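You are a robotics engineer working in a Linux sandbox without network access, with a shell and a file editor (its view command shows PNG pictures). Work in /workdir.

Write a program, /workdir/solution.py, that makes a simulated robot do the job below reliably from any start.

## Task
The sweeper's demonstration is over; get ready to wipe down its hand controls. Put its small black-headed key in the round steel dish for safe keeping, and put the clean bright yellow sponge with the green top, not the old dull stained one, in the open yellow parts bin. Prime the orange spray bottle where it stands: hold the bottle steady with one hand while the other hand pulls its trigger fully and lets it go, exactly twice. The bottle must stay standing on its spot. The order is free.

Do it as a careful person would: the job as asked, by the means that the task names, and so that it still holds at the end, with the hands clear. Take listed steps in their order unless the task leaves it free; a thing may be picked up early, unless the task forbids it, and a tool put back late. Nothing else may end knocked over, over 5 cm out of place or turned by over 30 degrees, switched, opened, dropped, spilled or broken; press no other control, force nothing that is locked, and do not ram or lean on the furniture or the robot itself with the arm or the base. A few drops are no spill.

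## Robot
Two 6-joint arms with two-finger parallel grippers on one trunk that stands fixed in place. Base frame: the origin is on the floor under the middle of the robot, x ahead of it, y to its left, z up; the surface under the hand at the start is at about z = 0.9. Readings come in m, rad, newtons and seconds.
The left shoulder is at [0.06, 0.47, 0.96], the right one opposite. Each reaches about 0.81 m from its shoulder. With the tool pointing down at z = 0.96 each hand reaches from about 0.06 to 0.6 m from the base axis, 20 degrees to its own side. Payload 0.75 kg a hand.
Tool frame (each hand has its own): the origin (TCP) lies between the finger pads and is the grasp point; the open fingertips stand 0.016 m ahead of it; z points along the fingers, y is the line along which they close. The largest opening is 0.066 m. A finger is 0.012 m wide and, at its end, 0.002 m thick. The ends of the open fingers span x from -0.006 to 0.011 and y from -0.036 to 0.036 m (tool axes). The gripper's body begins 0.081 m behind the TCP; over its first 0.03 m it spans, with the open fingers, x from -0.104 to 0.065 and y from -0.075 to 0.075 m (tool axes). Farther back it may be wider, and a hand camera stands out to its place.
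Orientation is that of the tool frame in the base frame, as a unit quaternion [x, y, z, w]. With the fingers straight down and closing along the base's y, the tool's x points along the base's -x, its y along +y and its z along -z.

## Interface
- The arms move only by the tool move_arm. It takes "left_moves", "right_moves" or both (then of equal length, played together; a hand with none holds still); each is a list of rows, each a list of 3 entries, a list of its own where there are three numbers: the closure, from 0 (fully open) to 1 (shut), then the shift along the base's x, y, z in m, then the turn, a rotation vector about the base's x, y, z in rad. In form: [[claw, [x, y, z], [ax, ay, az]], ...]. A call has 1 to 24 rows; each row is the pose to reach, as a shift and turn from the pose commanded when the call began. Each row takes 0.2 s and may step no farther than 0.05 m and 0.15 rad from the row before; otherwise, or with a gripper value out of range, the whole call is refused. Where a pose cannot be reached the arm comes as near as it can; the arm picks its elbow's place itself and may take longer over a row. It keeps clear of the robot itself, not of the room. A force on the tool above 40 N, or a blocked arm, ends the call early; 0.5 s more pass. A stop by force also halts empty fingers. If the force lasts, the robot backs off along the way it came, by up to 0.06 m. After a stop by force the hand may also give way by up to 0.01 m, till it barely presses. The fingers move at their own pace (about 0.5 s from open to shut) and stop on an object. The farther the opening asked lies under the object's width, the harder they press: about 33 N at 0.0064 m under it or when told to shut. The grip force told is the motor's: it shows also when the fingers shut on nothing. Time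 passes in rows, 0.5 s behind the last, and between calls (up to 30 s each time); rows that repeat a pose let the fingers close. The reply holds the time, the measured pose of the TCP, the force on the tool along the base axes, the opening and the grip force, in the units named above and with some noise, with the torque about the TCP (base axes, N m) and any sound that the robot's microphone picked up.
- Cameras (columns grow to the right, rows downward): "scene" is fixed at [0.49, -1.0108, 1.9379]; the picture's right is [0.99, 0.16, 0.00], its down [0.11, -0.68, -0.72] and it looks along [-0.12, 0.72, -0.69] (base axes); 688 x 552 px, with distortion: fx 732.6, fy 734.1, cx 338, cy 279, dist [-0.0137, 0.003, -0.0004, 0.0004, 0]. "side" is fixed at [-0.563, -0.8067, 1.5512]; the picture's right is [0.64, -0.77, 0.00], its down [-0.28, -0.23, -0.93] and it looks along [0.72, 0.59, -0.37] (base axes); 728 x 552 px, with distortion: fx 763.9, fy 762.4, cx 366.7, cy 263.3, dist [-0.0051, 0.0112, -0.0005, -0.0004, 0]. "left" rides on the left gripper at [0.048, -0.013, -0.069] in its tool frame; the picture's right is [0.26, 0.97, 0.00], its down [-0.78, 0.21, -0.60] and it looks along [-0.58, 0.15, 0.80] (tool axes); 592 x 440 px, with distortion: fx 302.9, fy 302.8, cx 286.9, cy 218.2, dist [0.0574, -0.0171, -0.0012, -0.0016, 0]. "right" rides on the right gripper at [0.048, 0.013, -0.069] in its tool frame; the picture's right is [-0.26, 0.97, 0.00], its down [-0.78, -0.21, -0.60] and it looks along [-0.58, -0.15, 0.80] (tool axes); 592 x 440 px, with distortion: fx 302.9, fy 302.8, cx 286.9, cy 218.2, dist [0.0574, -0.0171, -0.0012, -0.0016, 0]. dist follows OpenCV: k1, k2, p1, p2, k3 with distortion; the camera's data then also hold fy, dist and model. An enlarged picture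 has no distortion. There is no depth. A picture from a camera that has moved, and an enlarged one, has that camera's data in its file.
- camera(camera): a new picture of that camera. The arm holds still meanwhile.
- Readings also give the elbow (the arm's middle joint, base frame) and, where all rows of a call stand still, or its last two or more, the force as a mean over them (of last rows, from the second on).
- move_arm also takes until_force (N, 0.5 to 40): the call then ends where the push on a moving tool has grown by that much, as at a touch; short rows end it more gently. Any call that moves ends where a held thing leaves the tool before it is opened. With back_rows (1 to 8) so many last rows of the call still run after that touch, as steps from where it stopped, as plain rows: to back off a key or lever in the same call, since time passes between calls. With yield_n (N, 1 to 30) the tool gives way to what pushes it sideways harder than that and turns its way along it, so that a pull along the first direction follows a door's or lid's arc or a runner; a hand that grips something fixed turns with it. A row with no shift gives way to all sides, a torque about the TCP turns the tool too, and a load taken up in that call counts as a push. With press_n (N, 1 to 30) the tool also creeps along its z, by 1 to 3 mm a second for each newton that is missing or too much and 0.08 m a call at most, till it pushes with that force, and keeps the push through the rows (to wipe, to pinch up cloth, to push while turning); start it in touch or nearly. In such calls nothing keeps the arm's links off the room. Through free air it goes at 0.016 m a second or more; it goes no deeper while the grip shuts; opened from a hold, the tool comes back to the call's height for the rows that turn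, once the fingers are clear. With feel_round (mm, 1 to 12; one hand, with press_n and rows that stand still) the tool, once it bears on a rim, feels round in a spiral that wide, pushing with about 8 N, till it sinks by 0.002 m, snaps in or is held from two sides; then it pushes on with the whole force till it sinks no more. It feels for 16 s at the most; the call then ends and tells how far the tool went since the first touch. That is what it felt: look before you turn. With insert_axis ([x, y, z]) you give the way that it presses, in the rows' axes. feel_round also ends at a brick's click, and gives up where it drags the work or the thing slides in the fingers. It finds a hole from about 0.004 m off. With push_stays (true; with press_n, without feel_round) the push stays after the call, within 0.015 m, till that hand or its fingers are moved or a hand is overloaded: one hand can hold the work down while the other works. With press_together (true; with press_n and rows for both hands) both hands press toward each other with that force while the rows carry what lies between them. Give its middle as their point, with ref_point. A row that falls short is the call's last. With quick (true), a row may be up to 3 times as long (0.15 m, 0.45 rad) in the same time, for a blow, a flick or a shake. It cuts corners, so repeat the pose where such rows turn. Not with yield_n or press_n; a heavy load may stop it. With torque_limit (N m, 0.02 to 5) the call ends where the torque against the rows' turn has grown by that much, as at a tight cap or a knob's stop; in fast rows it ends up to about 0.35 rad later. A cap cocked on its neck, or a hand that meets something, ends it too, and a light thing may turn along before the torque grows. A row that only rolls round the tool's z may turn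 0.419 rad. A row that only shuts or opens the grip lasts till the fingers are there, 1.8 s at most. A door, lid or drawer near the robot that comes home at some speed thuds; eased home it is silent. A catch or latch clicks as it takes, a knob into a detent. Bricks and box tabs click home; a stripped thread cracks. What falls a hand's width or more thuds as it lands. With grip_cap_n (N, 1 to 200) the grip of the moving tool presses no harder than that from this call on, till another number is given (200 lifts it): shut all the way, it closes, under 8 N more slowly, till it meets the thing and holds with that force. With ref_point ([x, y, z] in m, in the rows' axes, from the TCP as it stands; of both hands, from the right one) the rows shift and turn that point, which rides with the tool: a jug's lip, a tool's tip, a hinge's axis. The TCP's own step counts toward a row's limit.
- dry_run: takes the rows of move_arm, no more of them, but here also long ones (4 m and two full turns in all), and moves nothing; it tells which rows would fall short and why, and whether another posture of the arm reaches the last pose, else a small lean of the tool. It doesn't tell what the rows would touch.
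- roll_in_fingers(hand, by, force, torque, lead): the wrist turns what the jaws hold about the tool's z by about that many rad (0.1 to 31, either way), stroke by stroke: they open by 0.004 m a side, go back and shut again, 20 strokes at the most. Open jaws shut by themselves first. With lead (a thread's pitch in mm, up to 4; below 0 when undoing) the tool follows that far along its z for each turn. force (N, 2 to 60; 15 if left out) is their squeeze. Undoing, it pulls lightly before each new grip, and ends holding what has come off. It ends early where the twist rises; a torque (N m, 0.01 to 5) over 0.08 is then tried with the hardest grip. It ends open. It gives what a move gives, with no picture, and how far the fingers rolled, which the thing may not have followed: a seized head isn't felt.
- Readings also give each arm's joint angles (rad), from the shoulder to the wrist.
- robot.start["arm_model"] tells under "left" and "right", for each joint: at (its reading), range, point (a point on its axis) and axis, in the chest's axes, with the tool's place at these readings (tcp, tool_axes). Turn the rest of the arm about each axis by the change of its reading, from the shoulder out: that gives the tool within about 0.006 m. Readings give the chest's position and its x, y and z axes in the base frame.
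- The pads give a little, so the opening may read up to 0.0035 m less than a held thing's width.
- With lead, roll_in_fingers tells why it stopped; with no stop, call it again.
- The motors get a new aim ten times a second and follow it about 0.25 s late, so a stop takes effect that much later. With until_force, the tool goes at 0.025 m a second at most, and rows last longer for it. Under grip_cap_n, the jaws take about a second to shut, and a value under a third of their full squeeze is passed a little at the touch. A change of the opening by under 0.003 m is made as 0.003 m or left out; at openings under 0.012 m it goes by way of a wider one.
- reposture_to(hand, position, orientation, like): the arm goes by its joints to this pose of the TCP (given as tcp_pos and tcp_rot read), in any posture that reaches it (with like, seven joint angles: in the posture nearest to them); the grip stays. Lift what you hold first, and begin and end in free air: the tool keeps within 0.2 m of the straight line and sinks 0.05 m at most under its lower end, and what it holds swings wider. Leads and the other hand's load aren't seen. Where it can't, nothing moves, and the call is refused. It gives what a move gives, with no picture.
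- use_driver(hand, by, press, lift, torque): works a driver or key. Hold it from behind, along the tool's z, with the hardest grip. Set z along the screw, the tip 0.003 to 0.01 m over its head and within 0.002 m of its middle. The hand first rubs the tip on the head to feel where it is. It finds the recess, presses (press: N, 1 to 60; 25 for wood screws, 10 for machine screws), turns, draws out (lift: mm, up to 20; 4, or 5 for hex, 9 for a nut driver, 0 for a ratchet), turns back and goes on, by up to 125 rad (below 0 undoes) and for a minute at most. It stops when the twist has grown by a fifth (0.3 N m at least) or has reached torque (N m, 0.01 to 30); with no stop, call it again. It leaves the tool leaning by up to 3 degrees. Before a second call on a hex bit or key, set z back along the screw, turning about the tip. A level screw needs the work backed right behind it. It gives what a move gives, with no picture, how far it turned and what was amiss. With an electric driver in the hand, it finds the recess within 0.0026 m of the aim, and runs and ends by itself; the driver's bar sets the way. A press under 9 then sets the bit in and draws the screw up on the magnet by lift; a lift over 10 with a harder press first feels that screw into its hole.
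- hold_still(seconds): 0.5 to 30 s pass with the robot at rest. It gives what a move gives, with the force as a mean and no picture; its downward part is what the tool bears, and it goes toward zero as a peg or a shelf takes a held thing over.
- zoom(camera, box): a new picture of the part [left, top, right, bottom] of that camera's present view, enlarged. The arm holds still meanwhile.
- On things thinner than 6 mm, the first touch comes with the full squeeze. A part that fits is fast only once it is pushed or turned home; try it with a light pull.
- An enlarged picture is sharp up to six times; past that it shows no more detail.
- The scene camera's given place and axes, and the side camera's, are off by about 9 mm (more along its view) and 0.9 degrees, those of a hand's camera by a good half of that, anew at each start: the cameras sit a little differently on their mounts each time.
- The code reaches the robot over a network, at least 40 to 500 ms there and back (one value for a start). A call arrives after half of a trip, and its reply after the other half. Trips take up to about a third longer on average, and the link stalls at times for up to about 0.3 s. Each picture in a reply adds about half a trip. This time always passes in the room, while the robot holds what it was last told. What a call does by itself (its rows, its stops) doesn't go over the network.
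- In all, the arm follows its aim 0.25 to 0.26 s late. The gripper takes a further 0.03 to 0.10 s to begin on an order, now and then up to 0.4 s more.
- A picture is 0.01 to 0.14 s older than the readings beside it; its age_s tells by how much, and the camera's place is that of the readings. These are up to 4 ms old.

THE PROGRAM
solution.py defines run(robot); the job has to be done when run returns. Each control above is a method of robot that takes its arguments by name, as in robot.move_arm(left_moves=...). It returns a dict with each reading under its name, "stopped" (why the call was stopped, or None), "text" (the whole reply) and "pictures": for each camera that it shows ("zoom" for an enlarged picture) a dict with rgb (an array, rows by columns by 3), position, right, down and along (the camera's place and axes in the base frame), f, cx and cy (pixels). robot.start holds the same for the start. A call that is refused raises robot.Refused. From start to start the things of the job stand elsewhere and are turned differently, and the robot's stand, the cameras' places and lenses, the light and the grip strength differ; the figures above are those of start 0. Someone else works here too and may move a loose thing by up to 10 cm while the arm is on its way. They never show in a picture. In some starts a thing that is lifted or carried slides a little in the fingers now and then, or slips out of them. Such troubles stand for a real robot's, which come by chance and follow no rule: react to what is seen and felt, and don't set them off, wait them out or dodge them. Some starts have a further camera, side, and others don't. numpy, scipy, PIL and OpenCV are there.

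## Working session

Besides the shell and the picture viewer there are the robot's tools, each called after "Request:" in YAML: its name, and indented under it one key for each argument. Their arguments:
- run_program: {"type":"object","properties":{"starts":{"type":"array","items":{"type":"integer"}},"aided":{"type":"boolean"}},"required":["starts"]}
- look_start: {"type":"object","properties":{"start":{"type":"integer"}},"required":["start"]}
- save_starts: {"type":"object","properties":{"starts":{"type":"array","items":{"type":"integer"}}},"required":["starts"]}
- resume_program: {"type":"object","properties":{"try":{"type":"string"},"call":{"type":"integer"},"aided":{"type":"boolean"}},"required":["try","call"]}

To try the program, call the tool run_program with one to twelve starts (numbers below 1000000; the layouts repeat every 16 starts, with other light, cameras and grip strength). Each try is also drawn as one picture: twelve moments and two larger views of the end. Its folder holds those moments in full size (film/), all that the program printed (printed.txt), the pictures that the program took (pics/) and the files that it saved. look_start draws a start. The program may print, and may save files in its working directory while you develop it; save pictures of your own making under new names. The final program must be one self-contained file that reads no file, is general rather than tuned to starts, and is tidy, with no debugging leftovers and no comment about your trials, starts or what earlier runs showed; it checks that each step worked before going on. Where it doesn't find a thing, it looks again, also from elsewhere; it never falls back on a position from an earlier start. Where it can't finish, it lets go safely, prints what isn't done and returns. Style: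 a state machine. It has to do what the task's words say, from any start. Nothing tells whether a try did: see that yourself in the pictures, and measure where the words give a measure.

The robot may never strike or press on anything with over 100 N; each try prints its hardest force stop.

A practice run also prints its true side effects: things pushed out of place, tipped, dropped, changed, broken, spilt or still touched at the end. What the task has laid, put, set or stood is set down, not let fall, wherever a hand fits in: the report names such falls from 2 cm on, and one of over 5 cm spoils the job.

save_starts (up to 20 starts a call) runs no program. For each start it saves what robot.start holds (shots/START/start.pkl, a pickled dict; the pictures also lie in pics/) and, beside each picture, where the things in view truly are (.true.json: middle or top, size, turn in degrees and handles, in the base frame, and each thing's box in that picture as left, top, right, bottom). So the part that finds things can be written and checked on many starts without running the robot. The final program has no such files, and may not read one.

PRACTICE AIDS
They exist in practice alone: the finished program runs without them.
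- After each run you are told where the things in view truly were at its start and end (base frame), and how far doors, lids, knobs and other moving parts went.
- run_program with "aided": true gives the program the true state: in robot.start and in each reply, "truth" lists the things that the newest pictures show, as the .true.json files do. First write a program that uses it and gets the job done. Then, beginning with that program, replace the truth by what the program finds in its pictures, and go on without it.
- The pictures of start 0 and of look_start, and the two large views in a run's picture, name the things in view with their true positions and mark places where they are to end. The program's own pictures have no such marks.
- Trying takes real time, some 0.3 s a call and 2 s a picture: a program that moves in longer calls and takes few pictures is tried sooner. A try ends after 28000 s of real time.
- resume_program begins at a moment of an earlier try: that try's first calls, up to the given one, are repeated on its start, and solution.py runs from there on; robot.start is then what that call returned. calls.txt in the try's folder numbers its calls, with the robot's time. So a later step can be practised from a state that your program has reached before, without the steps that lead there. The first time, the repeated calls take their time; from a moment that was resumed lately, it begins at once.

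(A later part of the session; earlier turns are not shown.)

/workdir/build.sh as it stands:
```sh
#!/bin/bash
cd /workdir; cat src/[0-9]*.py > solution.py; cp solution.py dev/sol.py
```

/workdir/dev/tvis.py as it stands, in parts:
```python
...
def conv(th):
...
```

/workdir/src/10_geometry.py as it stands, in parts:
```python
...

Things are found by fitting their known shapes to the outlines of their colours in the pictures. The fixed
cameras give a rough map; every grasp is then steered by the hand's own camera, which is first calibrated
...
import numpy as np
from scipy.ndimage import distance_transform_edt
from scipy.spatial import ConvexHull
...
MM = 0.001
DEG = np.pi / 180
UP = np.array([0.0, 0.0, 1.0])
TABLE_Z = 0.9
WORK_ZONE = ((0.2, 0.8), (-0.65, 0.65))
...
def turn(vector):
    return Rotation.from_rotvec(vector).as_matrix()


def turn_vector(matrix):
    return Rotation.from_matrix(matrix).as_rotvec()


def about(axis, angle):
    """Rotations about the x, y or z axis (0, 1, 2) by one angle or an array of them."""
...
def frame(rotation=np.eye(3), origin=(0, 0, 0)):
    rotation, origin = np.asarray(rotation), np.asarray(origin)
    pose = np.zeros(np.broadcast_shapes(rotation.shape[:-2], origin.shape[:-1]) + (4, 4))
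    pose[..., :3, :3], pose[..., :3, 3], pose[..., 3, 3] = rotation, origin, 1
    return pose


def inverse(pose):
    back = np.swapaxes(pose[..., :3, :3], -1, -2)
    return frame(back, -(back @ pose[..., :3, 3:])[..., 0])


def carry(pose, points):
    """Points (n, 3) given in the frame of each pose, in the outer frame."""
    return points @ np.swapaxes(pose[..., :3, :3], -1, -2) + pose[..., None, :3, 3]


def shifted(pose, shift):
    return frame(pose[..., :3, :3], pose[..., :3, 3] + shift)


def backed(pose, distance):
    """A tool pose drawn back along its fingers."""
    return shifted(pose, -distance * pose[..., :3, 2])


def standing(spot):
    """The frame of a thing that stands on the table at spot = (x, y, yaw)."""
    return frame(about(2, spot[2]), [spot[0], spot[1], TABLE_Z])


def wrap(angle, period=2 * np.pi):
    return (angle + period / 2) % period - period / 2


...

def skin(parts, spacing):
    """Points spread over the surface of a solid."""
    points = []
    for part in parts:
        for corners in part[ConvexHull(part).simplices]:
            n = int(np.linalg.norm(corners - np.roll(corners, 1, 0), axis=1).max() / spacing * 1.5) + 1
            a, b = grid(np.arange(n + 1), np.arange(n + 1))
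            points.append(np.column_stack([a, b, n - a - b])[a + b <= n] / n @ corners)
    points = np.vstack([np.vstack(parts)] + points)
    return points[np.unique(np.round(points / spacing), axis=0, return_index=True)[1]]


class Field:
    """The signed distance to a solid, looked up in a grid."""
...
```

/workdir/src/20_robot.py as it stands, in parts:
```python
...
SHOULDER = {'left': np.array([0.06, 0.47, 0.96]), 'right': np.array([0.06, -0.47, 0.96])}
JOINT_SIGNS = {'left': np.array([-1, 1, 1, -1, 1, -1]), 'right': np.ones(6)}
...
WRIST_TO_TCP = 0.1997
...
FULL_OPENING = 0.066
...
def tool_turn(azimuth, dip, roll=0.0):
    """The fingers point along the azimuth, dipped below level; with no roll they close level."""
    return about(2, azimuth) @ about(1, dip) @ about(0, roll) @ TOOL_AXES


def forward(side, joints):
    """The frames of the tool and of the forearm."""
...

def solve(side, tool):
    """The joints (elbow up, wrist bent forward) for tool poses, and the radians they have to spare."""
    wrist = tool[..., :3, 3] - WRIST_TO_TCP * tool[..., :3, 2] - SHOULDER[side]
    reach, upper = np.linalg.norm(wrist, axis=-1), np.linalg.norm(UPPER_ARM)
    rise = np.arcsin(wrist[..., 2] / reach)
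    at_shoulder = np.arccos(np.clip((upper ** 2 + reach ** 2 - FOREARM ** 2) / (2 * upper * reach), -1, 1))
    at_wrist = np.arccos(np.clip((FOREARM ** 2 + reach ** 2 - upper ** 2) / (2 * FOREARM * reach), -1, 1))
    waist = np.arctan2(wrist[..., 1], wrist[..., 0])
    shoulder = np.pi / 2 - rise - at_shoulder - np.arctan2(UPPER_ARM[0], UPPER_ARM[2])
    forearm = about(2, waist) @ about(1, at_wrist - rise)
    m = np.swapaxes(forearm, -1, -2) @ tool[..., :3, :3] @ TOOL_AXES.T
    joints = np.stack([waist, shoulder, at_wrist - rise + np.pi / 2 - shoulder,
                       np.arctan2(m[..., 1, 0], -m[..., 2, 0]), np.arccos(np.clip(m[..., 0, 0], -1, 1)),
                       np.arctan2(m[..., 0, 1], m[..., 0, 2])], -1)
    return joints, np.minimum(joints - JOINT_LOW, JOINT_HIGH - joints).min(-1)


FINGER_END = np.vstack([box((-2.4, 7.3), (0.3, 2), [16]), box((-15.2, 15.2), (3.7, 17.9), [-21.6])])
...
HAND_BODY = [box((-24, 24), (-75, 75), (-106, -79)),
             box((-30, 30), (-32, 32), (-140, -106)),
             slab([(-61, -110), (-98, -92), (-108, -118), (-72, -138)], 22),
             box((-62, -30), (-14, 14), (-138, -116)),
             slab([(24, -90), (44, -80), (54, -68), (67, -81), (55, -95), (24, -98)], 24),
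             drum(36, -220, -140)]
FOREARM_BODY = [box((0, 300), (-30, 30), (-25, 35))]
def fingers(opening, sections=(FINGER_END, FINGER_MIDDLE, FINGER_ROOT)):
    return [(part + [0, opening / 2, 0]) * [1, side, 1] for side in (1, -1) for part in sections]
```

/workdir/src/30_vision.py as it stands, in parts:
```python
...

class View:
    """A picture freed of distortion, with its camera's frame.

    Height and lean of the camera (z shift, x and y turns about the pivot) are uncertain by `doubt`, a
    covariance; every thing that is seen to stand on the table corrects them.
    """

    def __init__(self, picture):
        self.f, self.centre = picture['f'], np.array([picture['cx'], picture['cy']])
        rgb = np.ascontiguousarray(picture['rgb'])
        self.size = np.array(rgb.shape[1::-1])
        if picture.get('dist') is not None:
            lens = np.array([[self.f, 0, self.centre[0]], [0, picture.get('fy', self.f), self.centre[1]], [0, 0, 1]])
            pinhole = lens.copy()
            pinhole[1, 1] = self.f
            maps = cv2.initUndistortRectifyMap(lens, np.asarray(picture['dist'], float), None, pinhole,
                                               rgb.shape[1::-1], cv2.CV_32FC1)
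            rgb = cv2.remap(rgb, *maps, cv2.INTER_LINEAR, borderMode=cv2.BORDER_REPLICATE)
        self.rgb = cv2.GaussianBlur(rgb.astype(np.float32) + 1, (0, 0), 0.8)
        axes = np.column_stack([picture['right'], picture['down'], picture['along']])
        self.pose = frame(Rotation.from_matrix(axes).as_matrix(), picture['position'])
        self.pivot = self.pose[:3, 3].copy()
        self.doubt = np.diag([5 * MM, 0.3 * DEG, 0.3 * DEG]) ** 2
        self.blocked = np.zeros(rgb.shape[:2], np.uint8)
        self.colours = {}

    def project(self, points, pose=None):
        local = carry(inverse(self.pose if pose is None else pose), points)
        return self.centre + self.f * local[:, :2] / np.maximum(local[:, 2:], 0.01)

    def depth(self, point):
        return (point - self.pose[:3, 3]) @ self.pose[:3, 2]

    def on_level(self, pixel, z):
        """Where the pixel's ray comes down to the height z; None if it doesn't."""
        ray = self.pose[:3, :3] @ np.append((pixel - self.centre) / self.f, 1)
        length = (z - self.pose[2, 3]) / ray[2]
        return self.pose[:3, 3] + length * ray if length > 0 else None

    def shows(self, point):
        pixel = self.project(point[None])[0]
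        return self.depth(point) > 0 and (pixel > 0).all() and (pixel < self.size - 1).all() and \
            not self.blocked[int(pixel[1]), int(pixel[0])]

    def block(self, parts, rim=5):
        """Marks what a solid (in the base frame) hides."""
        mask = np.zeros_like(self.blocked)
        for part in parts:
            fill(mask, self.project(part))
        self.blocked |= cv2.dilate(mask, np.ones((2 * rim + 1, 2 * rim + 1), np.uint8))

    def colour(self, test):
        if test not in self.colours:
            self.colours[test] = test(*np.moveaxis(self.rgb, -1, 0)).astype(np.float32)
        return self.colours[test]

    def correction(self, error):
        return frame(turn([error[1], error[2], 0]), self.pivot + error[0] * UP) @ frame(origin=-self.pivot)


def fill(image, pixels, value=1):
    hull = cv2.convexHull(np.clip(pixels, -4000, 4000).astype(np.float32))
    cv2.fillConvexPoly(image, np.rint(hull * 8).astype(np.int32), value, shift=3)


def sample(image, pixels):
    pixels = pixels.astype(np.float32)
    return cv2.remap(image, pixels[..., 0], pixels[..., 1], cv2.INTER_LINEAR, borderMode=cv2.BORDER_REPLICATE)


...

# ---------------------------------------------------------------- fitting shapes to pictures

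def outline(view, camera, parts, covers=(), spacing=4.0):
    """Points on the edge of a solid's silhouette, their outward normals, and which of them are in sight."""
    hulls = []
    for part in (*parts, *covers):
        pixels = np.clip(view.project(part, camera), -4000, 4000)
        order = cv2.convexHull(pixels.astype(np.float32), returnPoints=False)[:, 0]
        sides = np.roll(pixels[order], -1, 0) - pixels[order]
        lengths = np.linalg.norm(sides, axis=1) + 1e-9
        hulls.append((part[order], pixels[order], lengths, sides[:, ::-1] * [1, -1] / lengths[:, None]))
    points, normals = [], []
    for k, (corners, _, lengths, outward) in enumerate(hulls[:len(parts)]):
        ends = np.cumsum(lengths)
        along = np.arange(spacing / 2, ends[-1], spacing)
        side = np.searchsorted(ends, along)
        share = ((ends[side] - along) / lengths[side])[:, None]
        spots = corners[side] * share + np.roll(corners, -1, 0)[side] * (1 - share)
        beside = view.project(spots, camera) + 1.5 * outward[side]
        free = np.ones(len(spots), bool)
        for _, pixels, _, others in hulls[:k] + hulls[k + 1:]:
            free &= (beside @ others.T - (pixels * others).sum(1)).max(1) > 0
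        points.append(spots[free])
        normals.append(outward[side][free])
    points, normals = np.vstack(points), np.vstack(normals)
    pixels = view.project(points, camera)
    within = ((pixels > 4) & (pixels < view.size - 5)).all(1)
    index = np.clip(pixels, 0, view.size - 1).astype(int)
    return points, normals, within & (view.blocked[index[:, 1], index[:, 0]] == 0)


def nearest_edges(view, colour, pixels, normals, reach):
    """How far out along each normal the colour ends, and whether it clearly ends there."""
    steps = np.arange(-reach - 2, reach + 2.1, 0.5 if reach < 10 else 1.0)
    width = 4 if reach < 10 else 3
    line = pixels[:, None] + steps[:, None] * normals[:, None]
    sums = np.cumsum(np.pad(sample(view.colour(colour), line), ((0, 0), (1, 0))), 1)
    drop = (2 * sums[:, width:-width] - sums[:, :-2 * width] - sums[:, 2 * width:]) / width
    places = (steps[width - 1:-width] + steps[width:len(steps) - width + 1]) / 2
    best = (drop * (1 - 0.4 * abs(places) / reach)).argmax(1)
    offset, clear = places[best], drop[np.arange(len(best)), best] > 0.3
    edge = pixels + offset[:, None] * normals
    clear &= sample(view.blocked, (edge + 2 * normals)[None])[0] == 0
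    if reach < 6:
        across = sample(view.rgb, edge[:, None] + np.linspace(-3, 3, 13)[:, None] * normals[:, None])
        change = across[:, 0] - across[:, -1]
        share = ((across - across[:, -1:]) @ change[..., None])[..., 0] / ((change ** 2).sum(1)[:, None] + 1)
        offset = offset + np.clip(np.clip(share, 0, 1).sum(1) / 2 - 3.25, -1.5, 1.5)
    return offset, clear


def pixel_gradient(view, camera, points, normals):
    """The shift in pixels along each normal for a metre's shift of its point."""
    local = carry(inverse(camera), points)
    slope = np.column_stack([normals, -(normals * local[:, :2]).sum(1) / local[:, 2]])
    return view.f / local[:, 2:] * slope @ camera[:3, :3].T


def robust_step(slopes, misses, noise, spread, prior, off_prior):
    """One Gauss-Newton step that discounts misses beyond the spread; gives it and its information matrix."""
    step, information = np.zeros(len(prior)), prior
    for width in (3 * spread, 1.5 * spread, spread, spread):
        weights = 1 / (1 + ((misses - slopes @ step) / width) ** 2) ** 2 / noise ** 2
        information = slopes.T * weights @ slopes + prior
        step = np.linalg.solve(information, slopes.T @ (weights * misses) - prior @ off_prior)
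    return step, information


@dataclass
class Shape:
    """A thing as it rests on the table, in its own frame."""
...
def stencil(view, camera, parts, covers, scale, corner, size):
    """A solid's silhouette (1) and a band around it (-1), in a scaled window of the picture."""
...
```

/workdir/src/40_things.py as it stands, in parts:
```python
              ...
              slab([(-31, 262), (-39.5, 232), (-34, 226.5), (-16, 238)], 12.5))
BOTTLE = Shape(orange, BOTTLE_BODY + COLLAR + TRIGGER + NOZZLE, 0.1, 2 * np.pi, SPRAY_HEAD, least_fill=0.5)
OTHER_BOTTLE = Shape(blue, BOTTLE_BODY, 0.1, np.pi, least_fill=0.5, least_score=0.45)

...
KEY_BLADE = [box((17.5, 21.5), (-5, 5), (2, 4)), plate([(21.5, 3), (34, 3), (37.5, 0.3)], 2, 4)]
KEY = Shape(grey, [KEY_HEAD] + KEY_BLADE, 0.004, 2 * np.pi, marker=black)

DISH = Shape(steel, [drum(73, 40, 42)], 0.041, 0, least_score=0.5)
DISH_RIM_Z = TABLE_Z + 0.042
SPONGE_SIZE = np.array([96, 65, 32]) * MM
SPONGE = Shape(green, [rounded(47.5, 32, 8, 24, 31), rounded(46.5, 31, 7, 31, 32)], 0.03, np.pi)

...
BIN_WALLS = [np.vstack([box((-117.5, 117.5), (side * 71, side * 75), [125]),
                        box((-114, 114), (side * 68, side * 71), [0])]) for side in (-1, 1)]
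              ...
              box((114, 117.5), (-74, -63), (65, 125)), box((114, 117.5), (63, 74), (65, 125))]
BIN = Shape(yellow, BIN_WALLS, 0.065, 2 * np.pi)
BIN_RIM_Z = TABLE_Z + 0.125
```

```bash
cd /workdir && python - <<'EOF'
import re
g=open('src/10_geometry.py').read()
g=g.replace('''    """The frame of a thing that stands on the table at spot = (x, y, yaw)."""
    return frame(about(2, spot[2]), [spot[0], spot[1], TABLE_Z])
''','''    """The frame of a thing on the table at spot = (x, y, yaw); three more numbers raise it and lean it."""
    rise, *lean = spot[3:] if len(spot) > 3 else (0, 0, 0)
    return frame(turn([*lean, 0]) @ about(2, spot[2]), [spot[0], spot[1], TABLE_Z + rise])


def motion_at(point):
    """How a small shift and turn about the origin move a thing at the point: x, y, yaw, rise and leans."""
    matrix = np.eye(6)
    matrix[:3, 3:] = np.cross(np.eye(3), point).T
    return matrix[[0, 1, 5, 2, 3, 4]]


def turns_about(points, axes):
    """Small turns about axes through points, as columns of a shift and a turn about the origin."""
    return np.vstack([np.cross(points, axes).T, np.transpose(axes)])
''')
g=g.replace('''def carry(pose, points):''','''def moved(pose, change):
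    """The pose after a shift, and a turn about its own origin, in the outer axes."""
    return frame(turn(change[3:]) @ pose[:3, :3], pose[:3, 3] + change[:3])


def gap(pose, other):
    """The shift and the turn that lead from one pose to another."""
    return np.concatenate([other[:3, 3] - pose[:3, 3], turn_vector(other[:3, :3] @ pose[:3, :3].T)])


def carry(pose, points):''')
g=g.replace('''def skin(parts, spacing):''','''def posed(pose, parts):
    return [carry(pose, part) for part in parts]


def skin(parts, spacing):''')
g=g.replace("from scipy.ndimage","from scipy.linalg import block_diag\nfrom scipy.ndimage")
open('src/10_geometry.py','w').write(g)

r=open('src/20_robot.py').read()
r=r.replace('''def solve(side, tool):''','''def joint_motions(side, joints):
    """How each joint moves the tool, as columns of a shift and a turn about the origin."""
    tool, forearm = forward(side, joints)
    wrist, across, along = backed(tool, WRIST_TO_TCP)[:3, 3], forearm[:3, 1], forearm[:3, 0]
    axes = [UP, across, across, along, turn(joints[3] * along) @ across, tool[:3, 2]]
    return turns_about([SHOULDER[side], SHOULDER[side], forearm[:3, 3], wrist, wrist, wrist], axes)


def solve(side, tool):''')
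open('src/20_robot.py','w').write(r)

v=open('src/30_vision.py').read()
a=v.index('class View'); b=v.index('def fill(')
v=v[:a]+'''class View:
    """A picture freed of distortion, with its camera's frame and what is in doubt about that frame."""

    def __init__(self, picture, camera=None, correction=np.eye(4)):
        self.camera, self.f, self.centre = camera, picture['f'], np.array([picture['cx'], picture['cy']])
        rgb = np.ascontiguousarray(picture['rgb'])
        self.size = np.array(rgb.shape[1::-1])
        if picture.get('dist') is not None:
            lens = np.array([[self.f, 0, self.centre[0]], [0, picture.get('fy', self.f), self.centre[1]], [0, 0, 1]])
            pinhole = lens.copy()
            pinhole[1, 1] = self.f
            maps = cv2.initUndistortRectifyMap(lens, np.asarray(picture['dist'], float), None, pinhole,
                                               rgb.shape[1::-1], cv2.CV_32FC1)
            rgb = cv2.remap(rgb, *maps, cv2.INTER_LINEAR, borderMode=cv2.BORDER_REPLICATE)
        self.rgb = cv2.GaussianBlur(rgb.astype(np.float32) + 1, (0, 0), 0.8)
        axes = np.column_stack([picture['right'], picture['down'], picture['along']])
        self.given = frame(Rotation.from_matrix(axes).as_matrix(), picture['position'])
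        self.pose = correction @ self.given
        self.slopes = None      # how the camera's errors move it
        self.doubt = None       # the covariance of that motion
        self.blocked = np.zeros(rgb.shape[:2], np.uint8)
        self.colours = {}

    def local(self, points):
        return (points - self.pose[:3, 3]) @ self.pose[:3, :3]

    def project(self, points):
        local = self.local(points)
        return self.centre + self.f * local[..., :2] / np.maximum(local[..., 2:], 0.01)

    def gradient(self, points, normals):
        """The shift in pixels along each normal for a metre's shift of its point."""
        local = self.local(points)
        slope = np.column_stack([normals, -(normals * local[:, :2]).sum(1) / local[:, 2]])
        return self.f / local[:, 2:] * slope @ self.pose[:3, :3].T

    def on_level(self, pixel, z):
        """Where the pixel's ray comes down to the height z; None if it doesn't."""
        ray = self.pose[:3, :3] @ np.append((pixel - self.centre) / self.f, 1)
        length = (z - self.pose[2, 3]) / ray[2]
        return self.pose[:3, 3] + length * ray if length > 0 else None

    def shows(self, points):
        pixels = self.project(points)
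        index = np.clip(pixels, 0, self.size - 1).astype(int)
        within = ((pixels > 4) & (pixels < self.size - 5)).all(1) & (self.local(points)[:, 2] > 0.02)
        return within & (self.blocked[index[:, 1], index[:, 0]] == 0)

    def stamp(self, parts, covers=()):
        """The silhouette of a solid, less that of its covers."""
        mask = np.zeros_like(self.blocked)
        for value, solid in ((1, parts), (0, covers)):
            for part in solid:
                if self.local(part)[:, 2].min() > 0.005:
                    fill(mask, self.project(part), value)
        return mask

    def block(self, parts, rim=5):
        """Marks what a solid hides."""
        self.blocked |= cv2.dilate(self.stamp(parts), np.ones((2 * rim + 1, 2 * rim + 1), np.uint8))

    def colour(self, test):
        if test not in self.colours:
            self.colours[test] = test(*np.moveaxis(self.rgb, -1, 0)).astype(np.float32)
        return self.colours[test]


'''+v[b:]
a=v.index('# ---------------------------------------------------------------- fitting shapes')
v=v[:a]+'''# ---------------------------------------------------------------- fitting shapes to pictures

@dataclass(eq=False)
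class Shape:
    """A thing as it rests on the table, in its own frame."""
    colour: object          # the colour of the parts
    parts: list
    period: float           # it looks the same after this turn; 0 if it is round
    covers: tuple = ()      # parts of other colours
    marker: object = None   # the colour by which it is first spotted, if that is another one
    least_fill: float = 0.8
    least_score: float = 0.6

    def __post_init__(self):
        corners = np.vstack(self.parts)
        self.middle, self.extent = corners[:, 2].mean(), np.ptp(corners, axis=0).max()

    def at(self, spot):
        pose = standing(spot)
        return posed(pose, self.parts), posed(pose, self.covers)


@dataclass
class Sighting:
    shape: Shape
    spot: np.ndarray         # x, y, yaw, and how far it seems raised and leant
    information: np.ndarray  # what the edges tell of those six numbers
    pull: np.ndarray         # where the edges alone would draw them, weighted by that information
    score: float             # how much of the outline in sight lies on an edge of the right colour
    seen: float              # how much of the outline is in sight


def outline(view, parts, covers=(), spacing=4.0):
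    """Points on the edge of a solid's silhouette, and their outward normals in the picture."""
    hulls = []
    for part in (*parts, *covers):
        pixels = np.clip(view.project(part), -4000, 4000)
        order = cv2.convexHull(pixels.astype(np.float32), returnPoints=False)[:, 0]
        sides = np.roll(pixels[order], -1, 0) - pixels[order]
        lengths = np.linalg.norm(sides, axis=1) + 1e-9
        hulls.append((part[order], pixels[order], lengths, sides[:, ::-1] * [1, -1] / lengths[:, None]))
    points, normals = [], []
    for k, (corners, _, lengths, outward) in enumerate(hulls[:len(parts)]):
        ends = np.cumsum(lengths)
        along = np.arange(spacing / 2, ends[-1], spacing)
        side = np.searchsorted(ends, along)
        share = ((ends[side] - along) / lengths[side])[:, None]
        spots = corners[side] * share + np.roll(corners, -1, 0)[side] * (1 - share)
        beside = view.project(spots) + 1.5 * outward[side]
        free = np.ones(len(spots), bool)
        for _, pixels, _, others in hulls[:k] + hulls[k + 1:]:
            free &= (beside @ others.T - (pixels * others).sum(1)).max(1) > 0
        points.append(spots[free])
        normals.append(outward[side][free])
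    return np.vstack(points), np.vstack(normals)


'''+v[v.index('def nearest_edges'):v.index('def pixel_gradient')]+v[v.index('def robust_step'):v.index('@dataclass\nclass Shape')]+'''def stencil(view, parts, covers, scale, corner, size):
    """A solid's silhouette (1) and a band around it (-1), in a scaled window of the picture."""
    inside, covered = np.zeros(size[::-1], np.uint8), np.zeros(size[::-1], np.uint8)
    for image, solid in ((inside, parts), (covered, covers)):
        for part in solid:
            fill(image, (view.project(part) - corner + 0.5) * scale - 0.5)
    band = cv2.dilate(inside, cv2.getStructuringElement(cv2.MORPH_ELLIPSE, (11, 11)))
    return (2.0 * inside - band).astype(np.float32) * (1 - covered)


def evidence(view, shape, scale, corner, size):
    """In the same window: 1 where the picture has the shape's colour, -1 where not, 0 where it can't tell."""
    image = 2 * view.colour(shape.colour) - 1
    if shape.marker is not black:
        image = np.where((image < 0) & (view.colour(unseen) > 0), -0.15, image)
    image = (image * (1 - view.blocked)).astype(np.float32)
    if scale < 0.8:
        image = cv2.GaussianBlur(image, (0, 0), 0.4 / scale)
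    return cv2.warpAffine(image, np.column_stack([scale * np.eye(2), (0.5 - corner) * scale - 0.5]), tuple(size))


def rough_matches(view, shape, spots, radius):
    """For each spot, the shift of the silhouette in the picture that suits best: (merit, spot, shift)."""
    depth = view.local(np.append(spots[0][:2], TABLE_Z + shape.middle))[2]
    solids = [shape.at(spot) for spot in spots]
    pixels = view.project(np.vstack([np.vstack(parts) for parts, _ in solids]))
    slack = min(radius * view.f / max(depth, 0.05), 150)
    low, high = np.maximum(pixels.min(0), -slack), np.minimum(pixels.max(0), view.size + slack)
    if (high - low < 4).any():
        return []
    scale = min(1.5, 60 / np.sqrt(np.prod(high - low)))
    corner, size, pad = low - 6 / scale, ((high - low) * scale).astype(int) + 12, int(slack * scale) + 1
    field = evidence(view, shape, scale, corner - pad / scale, size + 2 * pad)
    away = np.hypot(*np.mgrid[-pad:pad + 1, -pad:pad + 1]) / pad
    matches = []
    for spot, (parts, covers) in zip(spots, solids):
        pattern = stencil(view, parts, covers, scale, corner, size)
        merit = cv2.matchTemplate(field, pattern, cv2.TM_CCORR) / (abs(pattern).sum() + 1) - 0.03 * away ** 2
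        row, column = np.unravel_index(merit.argmax(), merit.shape)
        matches.append((merit[row, column], spot, (np.array([column, row]) - pad) / scale))
    return matches


def edge_slopes(view, spot, points, normals):
    """How far each edge point moves along its normal with each of the spot's six numbers."""
    slope = view.gradient(points, normals)
    return np.hstack([slope, np.cross(points - standing(spot)[:3, 3], slope)])[:, [0, 1, 5, 2, 3, 4]]


def fit(view, shape, spot, shift, leeway):
    """Pulls the shape's outline onto the picture's edges; leeway is how far x, y and yaw may be off."""
    start = np.concatenate([spot, np.zeros(3)])
    levelling = motion_at(standing(spot)[:3, 3])[3:]
    doubt = levelling @ view.doubt @ levelling.T + np.diag([2 * MM, 0.5 * DEG, 0.5 * DEG]) ** 2
    prior = np.linalg.inv(block_diag(np.diag(leeway) ** 2, doubt))
    extent = min(np.ptp(view.project(np.vstack(shape.at(spot)[0])), axis=0).max(), 400)
    spacing = np.clip(extent / 40, 1.5, 5)
    points, normals = outline(view, *shape.at(spot), spacing)
    near = (view.local(points)[:, 2] > 0.03) & (abs(view.project(points) + shift - view.size / 2) < view.size / 2).all(1)
    slopes = edge_slopes(view, start, points[near], normals[near])
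    spot = start + robust_step(slopes, normals[near] @ shift, 15, 100, prior, np.zeros(6))[0]
    for reach in (*np.maximum(extent * np.array([0.09, 0.07, 0.05, 0.03, 0.02]), 3), 4, 3, 3):
        points, normals = outline(view, *shape.at(spot), spacing)
        in_sight = view.shows(points)
        if in_sight.sum() < 12:
            return None
        points, normals = points[in_sight], normals[in_sight]
        pixels, slopes = view.project(points), edge_slopes(view, spot, points, normals)
        misses, clear = nearest_edges(view, shape.colour, pixels, normals, reach)
        pixels_a_mm = view.f * MM / np.median(view.local(points)[:, 2])
        noise = np.hypot(2.5, 1.2 * pixels_a_mm) * (1 + reach / 8)
        step, information = robust_step(slopes[clear], misses[clear], noise, max(reach / 2.5, 1.5), prior, spot - start)
        spot = spot + step
    on_edge = clear & (abs(misses - slopes @ step) < np.hypot(1.5, 0.6 * pixels_a_mm))
    inner = (pixels - 2.5 * normals)[None]
    hidden = (sample(view.colour(unseen), inner)[0] > 0.5) & (sample(view.colour(shape.colour), inner)[0] < 0.5)
    hidden &= ~on_edge
    inside = view.stamp(*shape.at(spot)) > view.blocked
    coloured = view.colour(shape.colour)[inside] > 0.5
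    filled = coloured.sum() / ((coloured | (view.colour(unseen)[inside] == 0)).sum() + 1)
    strain = spot[3:] @ prior[3:, 3:] @ spot[3:]
    score = on_edge.sum() / ((~hidden).sum() + 1) * min(1, filled / shape.least_fill) ** 2 - 0.01 * max(0, strain - 12)
    return Sighting(shape, spot, information - prior, prior @ (spot - start), score, (~hidden).sum() / len(in_sight))


def match(view, shape, xy, radius, yaw=None):
    """The best fit of the shape near a place, at any yaw or near the given one; None if there is none."""
    if not shape.period:
        yaws, leeway = [0.0], 1e-3
    elif yaw is None:
        yaws, leeway = np.arange(0, shape.period, 15 * DEG), 0.3
    else:
        yaws, leeway = [yaw], 0.12
    matches = rough_matches(view, shape, [np.append(xy[:2], yaw) for yaw in yaws], radius)
    tried, sightings = [], []
    for merit, spot, shift in sorted(matches, key=lambda m: -m[0]):
        if len(tried) < 4 and merit > 0.05 and all(abs(wrap(spot[2] - t, shape.period)) > 0.6 for t in tried):
            tried.append(spot[2])
            sightings.append(fit(view, shape, spot, shift, (radius, radius, leeway)))
    return best_of(sightings)


def best_of(sightings):
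    return max(filter(None, sightings), key=lambda s: s.score * min(1.0, 0.4 + s.seen), default=None)


def accepted(sighting, least_seen=0.5):
    return sighting is not None and sighting.score >= sighting.shape.least_score and sighting.seen >= least_seen


def in_work_zone(place, margin=0.0):
    return all(low - margin < value < high + margin for value, (low, high) in zip(place, WORK_ZONE))


def candidates(view, shape):
    """Places in the work zone with a patch of the shape's colour and about its size, the likeliest first."""
    mask = ((view.colour(shape.marker or shape.colour) > 0.5) & (view.blocked == 0)).astype(np.uint8)
    mask = cv2.morphologyEx(mask, cv2.MORPH_OPEN, np.ones((3, 3), np.uint8))
    _, _, stats, centres = cv2.connectedComponentsWithStats(mask)
    found = []
    for area, centre in zip(stats[1:, cv2.CC_STAT_AREA], centres[1:]):
        place = view.on_level(centre, TABLE_Z + shape.middle) if area >= 12 else None
        if place is not None and in_work_zone(place, 0.05):
            pixels = view.project(np.vstack(shape.at([*place[:2], 0.8])[0])).astype(np.float32)
            share = area / (cv2.contourArea(cv2.convexHull(pixels)) + 1)
            if 0.15 < share < (1.6 if shape.marker else 4):
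                found.append((abs(np.log(share / 0.8)), place))
    return [place for _, place in sorted(found, key=lambda f: f[0])[:6]]


def search(view, shape):
    """The best sighting of the shape anywhere in the picture."""
    sightings = [match(view, shape, place, 0.45 * shape.extent) for place in candidates(view, shape)]
    return best_of(s for s in sightings if s and in_work_zone(s.spot))


def fit_mount(views, openings):
    """The frame of a hand's camera from views of the fingers, all in the tool frame, and how well it fits."""
    given = views[0].pose
    prior = np.diag(np.array([6 * MM] * 3 + [0.35 * DEG] * 3) ** -2)
    fits = []
    for shift in [np.zeros(3)] + [sign * 8 * MM * axis for axis in np.eye(3) for sign in (1, -1)]:
        change = np.concatenate([shift, np.zeros(3)])
        for reach in (45, 35, 25, 15, 9, 5, 4, 3):
            slopes, misses, count = [], [], 0
            for view, opening in zip(views, openings):
                view.pose = moved(given, change)
                points, normals = outline(view, fingers(opening, [FINGER_END]))
                keep = view.shows(points) & (points[:, 2] > FINGER_END[:, 2].min() + MM)
                points, normals = points[keep], normals[keep]
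                offset, clear = nearest_edges(view, dark, view.project(points), normals, reach)
                slope = view.gradient(points, normals)
                slopes.append(-np.hstack([slope, np.cross(points - view.pose[:3, 3], slope)])[clear])
                misses.append(offset[clear])
                count += len(points)
            misses = np.concatenate(misses)
            change += robust_step(np.vstack(slopes), misses, 2 + reach / 4, max(reach / 2.5, 1), prior, change)[0]
        fits.append((moved(given, change), (abs(misses) < 1.2).sum() / count))
        if fits[-1][1] > 0.8:
            break
    return max(fits, key=lambda f: f[1])


'''
open('src/30_vision.py','w').write(v)

t=open('src/40_things.py').read()
t=t.replace("NOZZLE, 0.1, 2","NOZZLE, 2").replace("BOTTLE_BODY, 0.1, np.pi","BOTTLE_BODY, np.pi").replace("KEY_BLADE, 0.004, 2","KEY_BLADE, 2").replace("], 0.041, 0,","], 0,").replace("], 0.03, np.pi","], np.pi").replace("BIN_WALLS, 0.065, 2","BIN_WALLS, 2")
open('src/40_things.py','w').write(t)
EOF
cat > src/50_atlas.py <<'EOF'
# ---------------------------------------------------------------- what is believed

class Atlas:
    """A Kalman filter over the things' spots and over how far the arms and the cameras lie off their data."""

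    def __init__(self):
        self.owners, self.mean, self.covariance = np.zeros(0, object), np.zeros(0), np.zeros((0, 0))

    def __contains__(self, name):
        return (self.owners == name).any()

    def __getitem__(self, name):
        return self.mean[self.owners == name]

    def forget(self, name):
        keep = self.owners != name
        self.owners, self.mean, self.covariance = self.owners[keep], self.mean[keep], self.covariance[keep][:, keep]

    def put(self, name, mean, spread):
        self.forget(name)
        self.owners = np.append(self.owners, [name] * len(mean))
        self.mean = np.append(self.mean, mean)
        self.covariance = block_diag(self.covariance, np.diag(np.square(spread)))

    def loosen(self, name, spread):
        index = np.flatnonzero(self.owners == name)
        self.covariance[index, index] += np.square(spread)

    def matrix(self, slopes):
        """A linear function of all that is believed, from its slopes for each name."""
        matrix = np.zeros((6, len(self.mean)))
        for name, block in slopes.items():
            matrix[:, self.owners == name] = block
        return matrix

    def doubt(self, slopes):
        matrix = self.matrix(slopes)
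        return matrix @ self.covariance @ matrix.T

    def update(self, slopes, information, pull, limit=np.inf):
        """Takes in a measurement of that function, unless it surprises by more than the limit."""
        matrix, doubt = self.matrix(slopes), self.doubt(slopes)
        damping = np.linalg.inv(np.eye(6) + information @ doubt)
        weighted = damping @ pull
        if weighted @ doubt @ weighted > limit:
            return False
        gain = self.covariance @ matrix.T
        self.mean = self.mean + gain @ weighted
        self.covariance = self.covariance - gain @ damping @ information @ gain.T
        self.covariance = (self.covariance + self.covariance.T) / 2
        return True


EOF
cat > src/60_hand.py <<'EOF'
# ---------------------------------------------------------------- moving the hands

DEAD_BAND = np.array([0.005, 0.032, 0.014, 0.005, 0.005, 0.005])
SAG = np.array([0.0, 0.017, 0.004, 0.0, 0.0, 0.0])
ARM_ERROR = np.array([2.5 * DEG] * 6 + [3 * MM] * 3)
ARM_DRIFT = np.array([0.5 * DEG] * 3 + [1.0 * DEG] * 3 + [4 * MM] * 3)


class Setback(Exception):
    """A step did not work out."""


class Hand:
    """One arm. It is steered in terms of where it is believed to be, not where it is read to be."""

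    def __init__(self, side, rig):
        self.side, self.rig, self.atlas = side, rig, rig.atlas
        self.atlas.put(side, np.zeros(9), ARM_ERROR)
        self.reading, self.width = None, None
        self.opening = FULL_OPENING         # as last ordered
        self.play = np.zeros(6)             # where each joint's order lies in its dead band
        self.band = DEAD_BAND.copy()
        self.mount_fix = np.eye(4)
        self.load = []                      # what it holds, as a solid in the tool frame

    def note(self, reply):
        reading = np.delete(reply[f'{self.side}_joint angles'], 2) * JOINT_SIGNS[self.side]
        if self.reading is not None:
            self.atlas.loosen(self.side, ARM_DRIFT * np.sqrt(np.linalg.norm(reading - self.reading)))
        self.reading, self.width = reading, reply[f'{self.side}_gripper_width']

    @property
    def joints(self):
        return self.reading + self.atlas[self.side][:6]

    @property
    def pose(self):
        return self.frames(self.joints)[0]

    def frames(self, joints):
        return [shifted(pose, self.atlas[self.side][6:]) for pose in forward(self.side, joints)]

    def joints_for(self, pose):
        return solve(self.side, shifted(pose, -self.atlas[self.side][6:]))

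    def slopes(self):
        return np.hstack([joint_motions(self.side, self.joints), np.eye(6)[:, :3]])

    def correction(self):
        """Turns the given frame of a picture from this hand into the believed one."""
        return self.pose @ self.mount_fix @ inverse(forward(self.side, self.reading)[0])

    def solid(self):
        tool, forearm = self.frames(self.joints)
        return posed(tool, fingers(self.width) + HAND_BODY + self.load) + posed(forearm, FOREARM_BODY)

    def follow(self, path, openings=None, **options):
        """Passes through joint positions, a row for each; every order leads its joint by the dead band."""
        path = np.asarray(path) - self.atlas[self.side][:6]
        openings = np.broadcast_to(self.opening if openings is None else openings, len(path))
        for first in range(0, len(path), 18):
            self.send(path[first:first + 18], openings[first:first + 18], options)

    def send(self, path, openings, options):
        before, play = self.reading, self.play
        orders, anchor, rows = [before + play - SAG], before, []
        start = forward(self.side, orders[0])[0]
        for joints, opening in zip(path, openings):
            moving = abs(joints - anchor) > 0.0012
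            play = np.where(moving, np.sign(joints - anchor) * self.band / 2, play)
            anchor = np.where(moving, joints, anchor)
            order = joints + play - SAG
            step = gap(forward(self.side, orders[-1])[0], forward(self.side, order)[0])
            count = int(max(np.linalg.norm(step[:3]) / 0.047, np.linalg.norm(step[3:]) / 0.14)) + 1
            for order in np.linspace(orders[-1], order, count + 1)[1:]:
                change = gap(start, forward(self.side, order)[0])
                rows.append([float(1 - opening / FULL_OPENING), change[:3].tolist(), change[3:].tolist()])
                orders.append(order)
        reply = self.rig.call('move_arm', **{f'{self.side}_moves': rows[:24]}, **options)
        self.opening = openings[-1]
        if reply['stopped']:
            self.play = np.zeros(6)
            raise Setback(f'the {self.side} hand was stopped ({reply["stopped"]})')
        self.play = np.clip(play + path[-1] - self.reading, -self.band / 2, self.band / 2)

    def glide(self, joints):
        """Goes to the joint positions at an even pace."""
        path = np.linspace(self.joints, joints, 20)
        poses = self.frames(path)[0]
        steps = np.array([gap(a, b) for a, b in zip(poses, poses[1:])])
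        rows = 19 * max(np.linalg.norm(steps[:, :3], axis=1).max() / 0.035,
                        np.linalg.norm(steps[:, 3:], axis=1).max() / 0.11, abs(path[1] - path[0]).max() / 0.12)
        self.follow(np.linspace(self.joints, joints, int(rows) + 2)[1:])

    def line(self, pose, pace=0.015):
        """The joint positions along a straight line to the pose."""
        start = self.pose
        way = gap(start, pose)
        rows = int(max(np.linalg.norm(way[:3]) / pace, np.linalg.norm(way[3:]) / (5 * pace))) + 1
        path, spare = self.joints_for(np.array([moved(start, way * k / rows) for k in range(1, rows + 1)]))
        if spare.min() < -0.1:
            raise Setback(f'the {self.side} hand cannot reach its goal')
        return path

    def slide(self, pose, pace=0.015):
        self.follow(self.line(pose, pace))

    def settle(self, pose, tolerance=2 * MM, pace=0.015, tries=5):
        """Slides to the pose and corrects what the soft joints leave over; tells whether it got there."""
        for _ in range(tries):
            miss = gap(self.pose, pose)
            if np.linalg.norm(miss[:3]) < tolerance and np.linalg.norm(miss[3:]) < 12 * tolerance:
                return True
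            self.slide(pose, pace)
        return np.linalg.norm(gap(self.pose, pose)[:3]) < 2 * tolerance

    def grip(self, opening, **options):
        """Opens or shuts the fingers where the hand stands."""
        row = [float(1 - opening / FULL_OPENING), [0, 0, 0], [0, 0, 0]]
        self.rig.call('move_arm', **{f'{self.side}_moves': [row, row]}, **options)
        self.opening = opening


EOF
cat > src/70_rig.py <<'EOF'
# ---------------------------------------------------------------- the robot and what it knows of the room

CAMERA_ERROR = np.array([10 * MM] * 3 + [0.7 * DEG] * 3)
PICTURE_ERROR = np.array([0.6 * MM] * 3 + [0.2 * DEG] * 3)
SHAPE_ERROR = np.array([0.5 * MM, 0.5 * MM, 0.7 * DEG, 0.7 * MM, 0.5 * DEG, 0.5 * DEG])


def own_motions(pose):
    """Small shifts of a frame and turns about its origin, as columns of a shift and a turn about the origin."""
    return np.hstack([np.eye(6)[:, :3], turns_about([pose[:3, 3]] * 3, np.eye(3))])


class Rig:
    """The hands, the cameras, and the map of the things."""

    def __init__(self, robot):
        self.robot, self.atlas, self.shapes = robot, Atlas(), {}
        self.hands = {side: Hand(side, self) for side in SHOULDER}
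        self.fixed_cameras = [camera for camera in robot.start['pictures'] if camera not in self.hands]
        for camera in self.fixed_cameras:
            self.atlas.put(camera, np.zeros(6), CAMERA_ERROR)
        for hand in self.hands.values():
            hand.note(robot.start)

    def call(self, control, **arguments):
        try:
            reply = getattr(self.robot, control)(**arguments)
        except self.robot.Refused as refusal:
            raise Setback(f'{control} was refused ({refusal})')
        for hand in self.hands.values():
            hand.note(reply)
        return reply

    def picture(self, camera):
        return self.call('camera', camera=camera)['pictures'][camera]

    def view(self, camera, picture=None):
        view = View(picture or self.picture(camera), camera)
        self.aim(view)
        for hand in self.hands.values():
            if camera == hand.side:
                view.block(posed(hand.pose, fingers(hand.width) + hand.load))
            else:
                view.block(hand.solid(), rim=3)
        return view

    def aim(self, view):
        """Puts the view's camera where it is believed to be."""
        if view.camera in self.hands:
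            hand = self.hands[view.camera]
            view.pose, view.slopes = hand.correction() @ view.given, hand.slopes()
        else:
            view.pose, view.slopes = moved(view.given, self.atlas[view.camera]), own_motions(view.given)
        view.doubt = self.atlas.doubt({view.camera: view.slopes})

    def relative_slopes(self, view, name):
        motion = motion_at(standing(self.atlas[name])[:3, 3])
        return {name: np.eye(6)[:, :3], view.camera: -motion @ view.slopes}

    def learn(self, view, name, sighting):
        """Adds a sighting to the map. A thing that is not where it was believed to be is entered anew."""
        shape, origin = sighting.shape, standing(sighting.spot)[:3, 3]
        shake = motion_at(origin) @ own_motions(view.pose) * PICTURE_ERROR
        stretch = motion_at(origin)[:, :3] @ (origin - view.pose[:3, 3]) * 0.01
        blur = np.linalg.inv(np.eye(6) + sighting.information @ (
            shake @ shake.T + np.outer(stretch, stretch) + np.diag(SHAPE_ERROR ** 2)))
        for limit in (40, np.inf):
            if limit == np.inf or self.shapes.get(name) is not shape:
                self.shapes[name] = shape
                self.atlas.put(name, sighting.spot[:3], (0.1, 0.1, 1.0))
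            miss = sighting.spot - np.append(self.atlas[name], np.zeros(3))
            miss[2] = wrap(miss[2], shape.period) if shape.period else 0
            pull = sighting.information @ miss + sighting.pull
            if self.atlas.update(self.relative_slopes(view, name), blur @ sighting.information, blur @ pull, limit):
                break
        self.aim(view)

    def calibrate(self, hand):
        """Finds out how the hand's camera sits on its mount; tells whether the fingers showed well enough."""
        views, openings = [], []
        for opening in (0.03, FULL_OPENING):
            hand.grip(opening)
            picture = self.picture(hand.side)
            views.append(View(picture, correction=inverse(forward(hand.side, hand.reading)[0])))
            openings.append(hand.width)
        given = views[0].pose
        mount, support = fit_mount(views, openings)
        hand.mount_fix = mount @ inverse(given)
        return support


EOF
./build.sh; cat > /tmp/exp.py <<'EOF'

import pickle,sys
sys.path.insert(0,'/workdir/dev')
from tvis import conv
class Rec:
    def __init__(s,robot):
        s.r=robot; s.start=robot.start; s.Refused=robot.Refused; s.log=[]
    def __getattr__(s,n):
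        def f(**k):
            r=getattr(s.r,n)(**k); s.log.append((n,k,r)); return r
        return f
def run(robot):
    robot=Rec(robot); T=conv({t['name']:t for t in robot.start['truth']}); rig=Rig(robot); rng=np.random.default_rng(0); errs=[]
    for side,h in rig.hands.items():
        print(side,'cal',rig.calibrate(h),(gap(np.eye(4),h.mount_fix)*1000).round(1)); home=h.joints
        b=np.append(T['bottle'][:2],1.1); d=b-SHOULDER[side]; az0=np.arctan2(d[1],d[0]); sg=1 if side=='left' else -1
        poses=[]
        for daz,dip,dist,z,roll in [(0,60,0.16,1.28,0),(0,40,0.2,1.22,0),(30,20,0.14,1.17,0),(40,15,0.10,1.14,0),(0,30,0.12,1.16,0),(-30,15,0.14,1.17,0),(-40,10,0.11,1.14,0),(-30,10,0.16,1.22,90*sg),(-40,10,0.12,1.15,170*sg),(-30,10,0.18,1.24,90*sg),(-20,45,0.18,1.24,0)]:
            az=az0+daz*DEG*sg; poses.append(frame(tool_turn(az,dip*DEG,roll*DEG),[b[0]-dist*np.cos(az),b[1]-dist*np.sin(az),z]))
        c=np.append(T['dish' if side=='left' else 'bin'][:2],0); d=c-SHOULDER[side]; az=np.arctan2(d[1],d[0])
        for dip,dist,z,roll in [(60,0.12,1.25,0),(80,0.06,1.2,0),(80,0.08,1.17,60*sg),(80,0.08,1.17,-60*sg)]:
            poses.append(frame(tool_turn(az,dip*DEG,roll*DEG),[c[0]-dist*np.cos(az),c[1]-dist*np.sin(az),z]))
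        for P in poses:
            q,sp=h.joints_for(P)
            if sp<0: print('no ik',q.round(2)); continue
            h.glide(q); e=[np.linalg.norm(gap(h.pose,P)[:3])*1000]
            for k in range(3):
                h.slide(P); e.append(np.linalg.norm(gap(h.pose,P)[:3])*1000)
            rig.picture(side)
            P=shifted(P,rng.normal(0,0.004,3))
            for k in range(2):
                h.slide(P); e.append(np.linalg.norm(gap(h.pose,P)[:3])*1000)
            errs.append(e)
        h.glide(home)
    print(np.median(errs,0).round(1),np.max(errs,0).round(1))
    pickle.dump((robot.start,robot.log),open('log.pkl','wb'))
EOF
cat /tmp/exp.py >> solution.py; cd dev; python - <<'EOF'
from sol import *
q=np.array([.2,.1,1.2,.4,1.1,.3])
for side in SHOULDER:
    T=forward(side,q)[0]; print(solve(side,T), solve(side,np.array([T,T]))[0].shape)
    J=joint_motions(side,q)
    for j in range(6):
        T2=forward(side,q+1e-6*np.eye(6)[j])[0]; g=gap(T,T2)/1e-6; m=motion_at(T[:3,3])@J[:,j]; print(abs(g[[0,1,5,2,3,4]]-m).max().round(5),end=' ')
import time;t=time.time()
print(len(skin(HAND_BODY,0.012)),len(skin(fingers(0.066),0.008)),time.time()-t); f=Field(BIN_WALLS,0.002); print(time.time()-t,f.size,f(np.array([[0,0,.05],[0,.08,.1],[0,.3,.1]])))
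EOF
```

```text
(array([0.2, 0.1, 1.2, 0.4, 1.1, 0.3]), np.float64(0.8999999999999997)) (2, 6)
0.0 0.0 0.0 0.0 0.0 0.0 (array([0.2, 0.1, 1.2, 0.4, 1.1, 0.3]), np.float64(0.8999999999999997)) (2, 6)
0.0 0.0 0.0 0.0 0.0 0.0 544 444 0.018339157104492188
0.3600296974182129 [168 125 113] [0.046  0.004  0.1712]
```

Request:
run_program:
  starts: [8,19,37]
  aided: true

```text
start 8: the program crashed; ended at 1 s after 2 calls; force stops 0; side effects: none; picture: runs/006_start8/film.png
truly, at the start (base frame, m): sweeper key middle [0.52, 0.149, 0.903], turned -180.0 degrees; steel parts dish middle [0.562, 0.313, 0.921], turned -66.0 degrees; sponge middle [0.49, -0.164, 0.916]; parts bin middle [0.543, -0.396, 0.962], turned -37.0 degrees; degreaser spray middle [0.56, 0.01, 1.035], turned 72.0 degrees; degreaser spray trigger middle [0.549, -0.025, 1.125], turned to -0.0 degrees (shut 0.0, open 20.0); glass cleaner spray trigger middle [0.736, -0.483, 1.125], turned to -0.0 degrees (shut 0.0, open 20.0)
truly, at the end (base frame, m): sweeper key middle [0.52, 0.149, 0.903], turned -180.0 degrees; steel parts dish middle [0.562, 0.313, 0.921], turned -66.0 degrees; sponge middle [0.49, -0.164, 0.916]; parts bin middle [0.543, -0.396, 0.962], turned -37.0 degrees; degreaser spray middle [0.56, 0.01, 1.035], turned 72.0 degrees; degreaser spray trigger middle [0.549, -0.025, 1.125], turned to -0.0 degrees (shut 0.0, open 20.0); glass cleaner spray trigger middle [0.736, -0.483, 1.125], turned to -0.0 degrees (shut 0.0, open 20.0)
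truly, parts that move: degreaser spray trigger turns from 0 (shut) to 20 (open) degrees: -0 at the start, -0 to -0 on the way, -0 at the end; glass cleaner spray trigger turns from 0 (shut) to 20 (open) degrees: -0 at the start, -0 to -0 on the way, -0 at the end
Traceback (most recent call last):
  File "solution.py", line 962, in run
    print(side,'cal',rig.calibrate(h),(gap(np.eye(4),h.mount_fix)*1000).round(1)); home=h.joints
                     ~~~~~~~~~~~~~^^^
  File "solution.py", line 939, in calibrate
    picture = self.picture(hand.side)
  File "solution.py", line 891, in picture
    return self.call('camera', camera=camera)['pictures'][camera]
           ~~~~~~~~~^^^^^^^^^^^^^^^^^^^^^^^^^
  File "solution.py", line 887, in call
    hand.note(reply)
    ~~~~~~~~~^^^^^^^
  File "solution.py", line 760, in note
    reading = np.delete(reply[f'{self.side}_joint angles'], 2) * JOINT_SIGNS[self.side]
                        ~~~~~^^^^^^^^^^^^^^^^^^^^^^^^^^^^^
KeyError: 'left_joint angles'

start 19: the program crashed; ended at 2 s after 2 calls; force stops 0; side effects: none; picture: runs/006_start19/film.png
truly, at the start (base frame, m): sweeper key middle [0.47, 0.099, 0.903], turned -180.0 degrees; steel parts dish middle [0.512, 0.304, 0.921], turned 32.0 degrees; sponge middle [0.588, -0.168, 0.916]; parts bin middle [0.508, -0.399, 0.962], turned -160.0 degrees; degreaser spray middle [0.553, 0.029, 1.035], turned -155.0 degrees; degreaser spray trigger middle [0.586, 0.045, 1.125], turned to -0.0 degrees (shut 0.0, open 20.0); glass cleaner spray trigger middle [0.686, -0.533, 1.125], turned to -0.0 degrees (shut 0.0, open 20.0)
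truly, at the end (base frame, m): sweeper key middle [0.47, 0.099, 0.903], turned -180.0 degrees; steel parts dish middle [0.512, 0.304, 0.921], turned 32.0 degrees; sponge middle [0.588, -0.168, 0.916]; parts bin middle [0.508, -0.399, 0.962], turned -160.0 degrees; degreaser spray middle [0.553, 0.029, 1.035], turned -155.0 degrees; degreaser spray trigger middle [0.586, 0.045, 1.125], turned to -0.0 degrees (shut 0.0, open 20.0); glass cleaner spray trigger middle [0.686, -0.533, 1.125], turned to -0.0 degrees (shut 0.0, open 20.0)
truly, parts that move: degreaser spray trigger turns from 0 (shut) to 20 (open) degrees: -0 at the start, -0 to -0 on the way, -0 at the end; glass cleaner spray trigger turns from 0 (shut) to 20 (open) degrees: -0 at the start, -0 to -0 on the way, -0 at the end
Traceback (most recent call last):
  File "solution.py", line 962, in run
    print(side,'cal',rig.calibrate(h),(gap(np.eye(4),h.mount_fix)*1000).round(1)); home=h.joints
                     ~~~~~~~~~~~~~^^^
  File "solution.py", line 939, in calibrate
    picture = self.picture(hand.side)
  File "solution.py", line 891, in picture
    return self.call('camera', camera=camera)['pictures'][camera]
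           ~~~~~~~~~^^^^^^^^^^^^^^^^^^^^^^^^^
  File "solution.py", line 887, in call
    hand.note(reply)
    ~~~~~~~~~^^^^^^^
  File "solution.py", line 760, in note
    reading = np.delete(reply[f'{self.side}_joint angles'], 2) * JOINT_SIGNS[self.side]
                        ~~~~~^^^^^^^^^^^^^^^^^^^^^^^^^^^^^
KeyError: 'left_joint angles'

start 37: the program crashed; ended at 2 s after 2 calls; force stops 0; side effects: none; picture: runs/006_start37/film.png
truly, at the start (base frame, m): sweeper key middle [0.47, 0.149, 0.903], turned -180.0 degrees; steel parts dish middle [0.556, 0.337, 0.921], turned 154.0 degrees; sponge middle [0.474, -0.203, 0.916]; parts bin middle [0.556, -0.416, 0.962], turned -173.0 degrees; degreaser spray middle [0.547, 0.051, 1.035], turned 120.0 degrees; degreaser spray trigger middle [0.565, 0.019, 1.125], turned to -0.0 degrees (shut 0.0, open 20.0); glass cleaner spray trigger middle [0.686, -0.483, 1.125], turned to -0.0 degrees (shut 0.0, open 20.0)
truly, at the end (base frame, m): sweeper key middle [0.47, 0.149, 0.903], turned -180.0 degrees; steel parts dish middle [0.556, 0.337, 0.921], turned 154.0 degrees; sponge middle [0.474, -0.203, 0.916]; parts bin middle [0.556, -0.416, 0.962], turned -173.0 degrees; degreaser spray middle [0.547, 0.051, 1.035], turned 120.0 degrees; degreaser spray trigger middle [0.565, 0.019, 1.125], turned to -0.0 degrees (shut 0.0, open 20.0); glass cleaner spray trigger middle [0.686, -0.483, 1.125], turned to -0.0 degrees (shut 0.0, open 20.0)
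truly, parts that move: degreaser spray trigger turns from 0 (shut) to 20 (open) degrees: -0 at the start, -0 to -0 on the way, -0 at the end; glass cleaner spray trigger turns from 0 (shut) to 20 (open) degrees: -0 at the start, -0 to -0 on the way, -0 at the end
Traceback (most recent call last):
  File "solution.py", line 962, in run
    print(side,'cal',rig.calibrate(h),(gap(np.eye(4),h.mount_fix)*1000).round(1)); home=h.joints
                     ~~~~~~~~~~~~~^^^
  File "solution.py", line 939, in calibrate
    picture = self.picture(hand.side)
  File "solution.py", line 891, in picture
    return self.call('camera', camera=camera)['pictures'][camera]
           ~~~~~~~~~^^^^^^^^^^^^^^^^^^^^^^^^^
  File "solution.py", line 887, in call
    hand.note(reply)
    ~~~~~~~~~^^^^^^^
  File "solution.py", line 760, in note
    reading = np.delete(reply[f'{self.side}_joint angles'], 2) * JOINT_SIGNS[self.side]
                        ~~~~~^^^^^^^^^^^^^^^^^^^^^^^^^^^^^
KeyError: 'left_joint angles'
```

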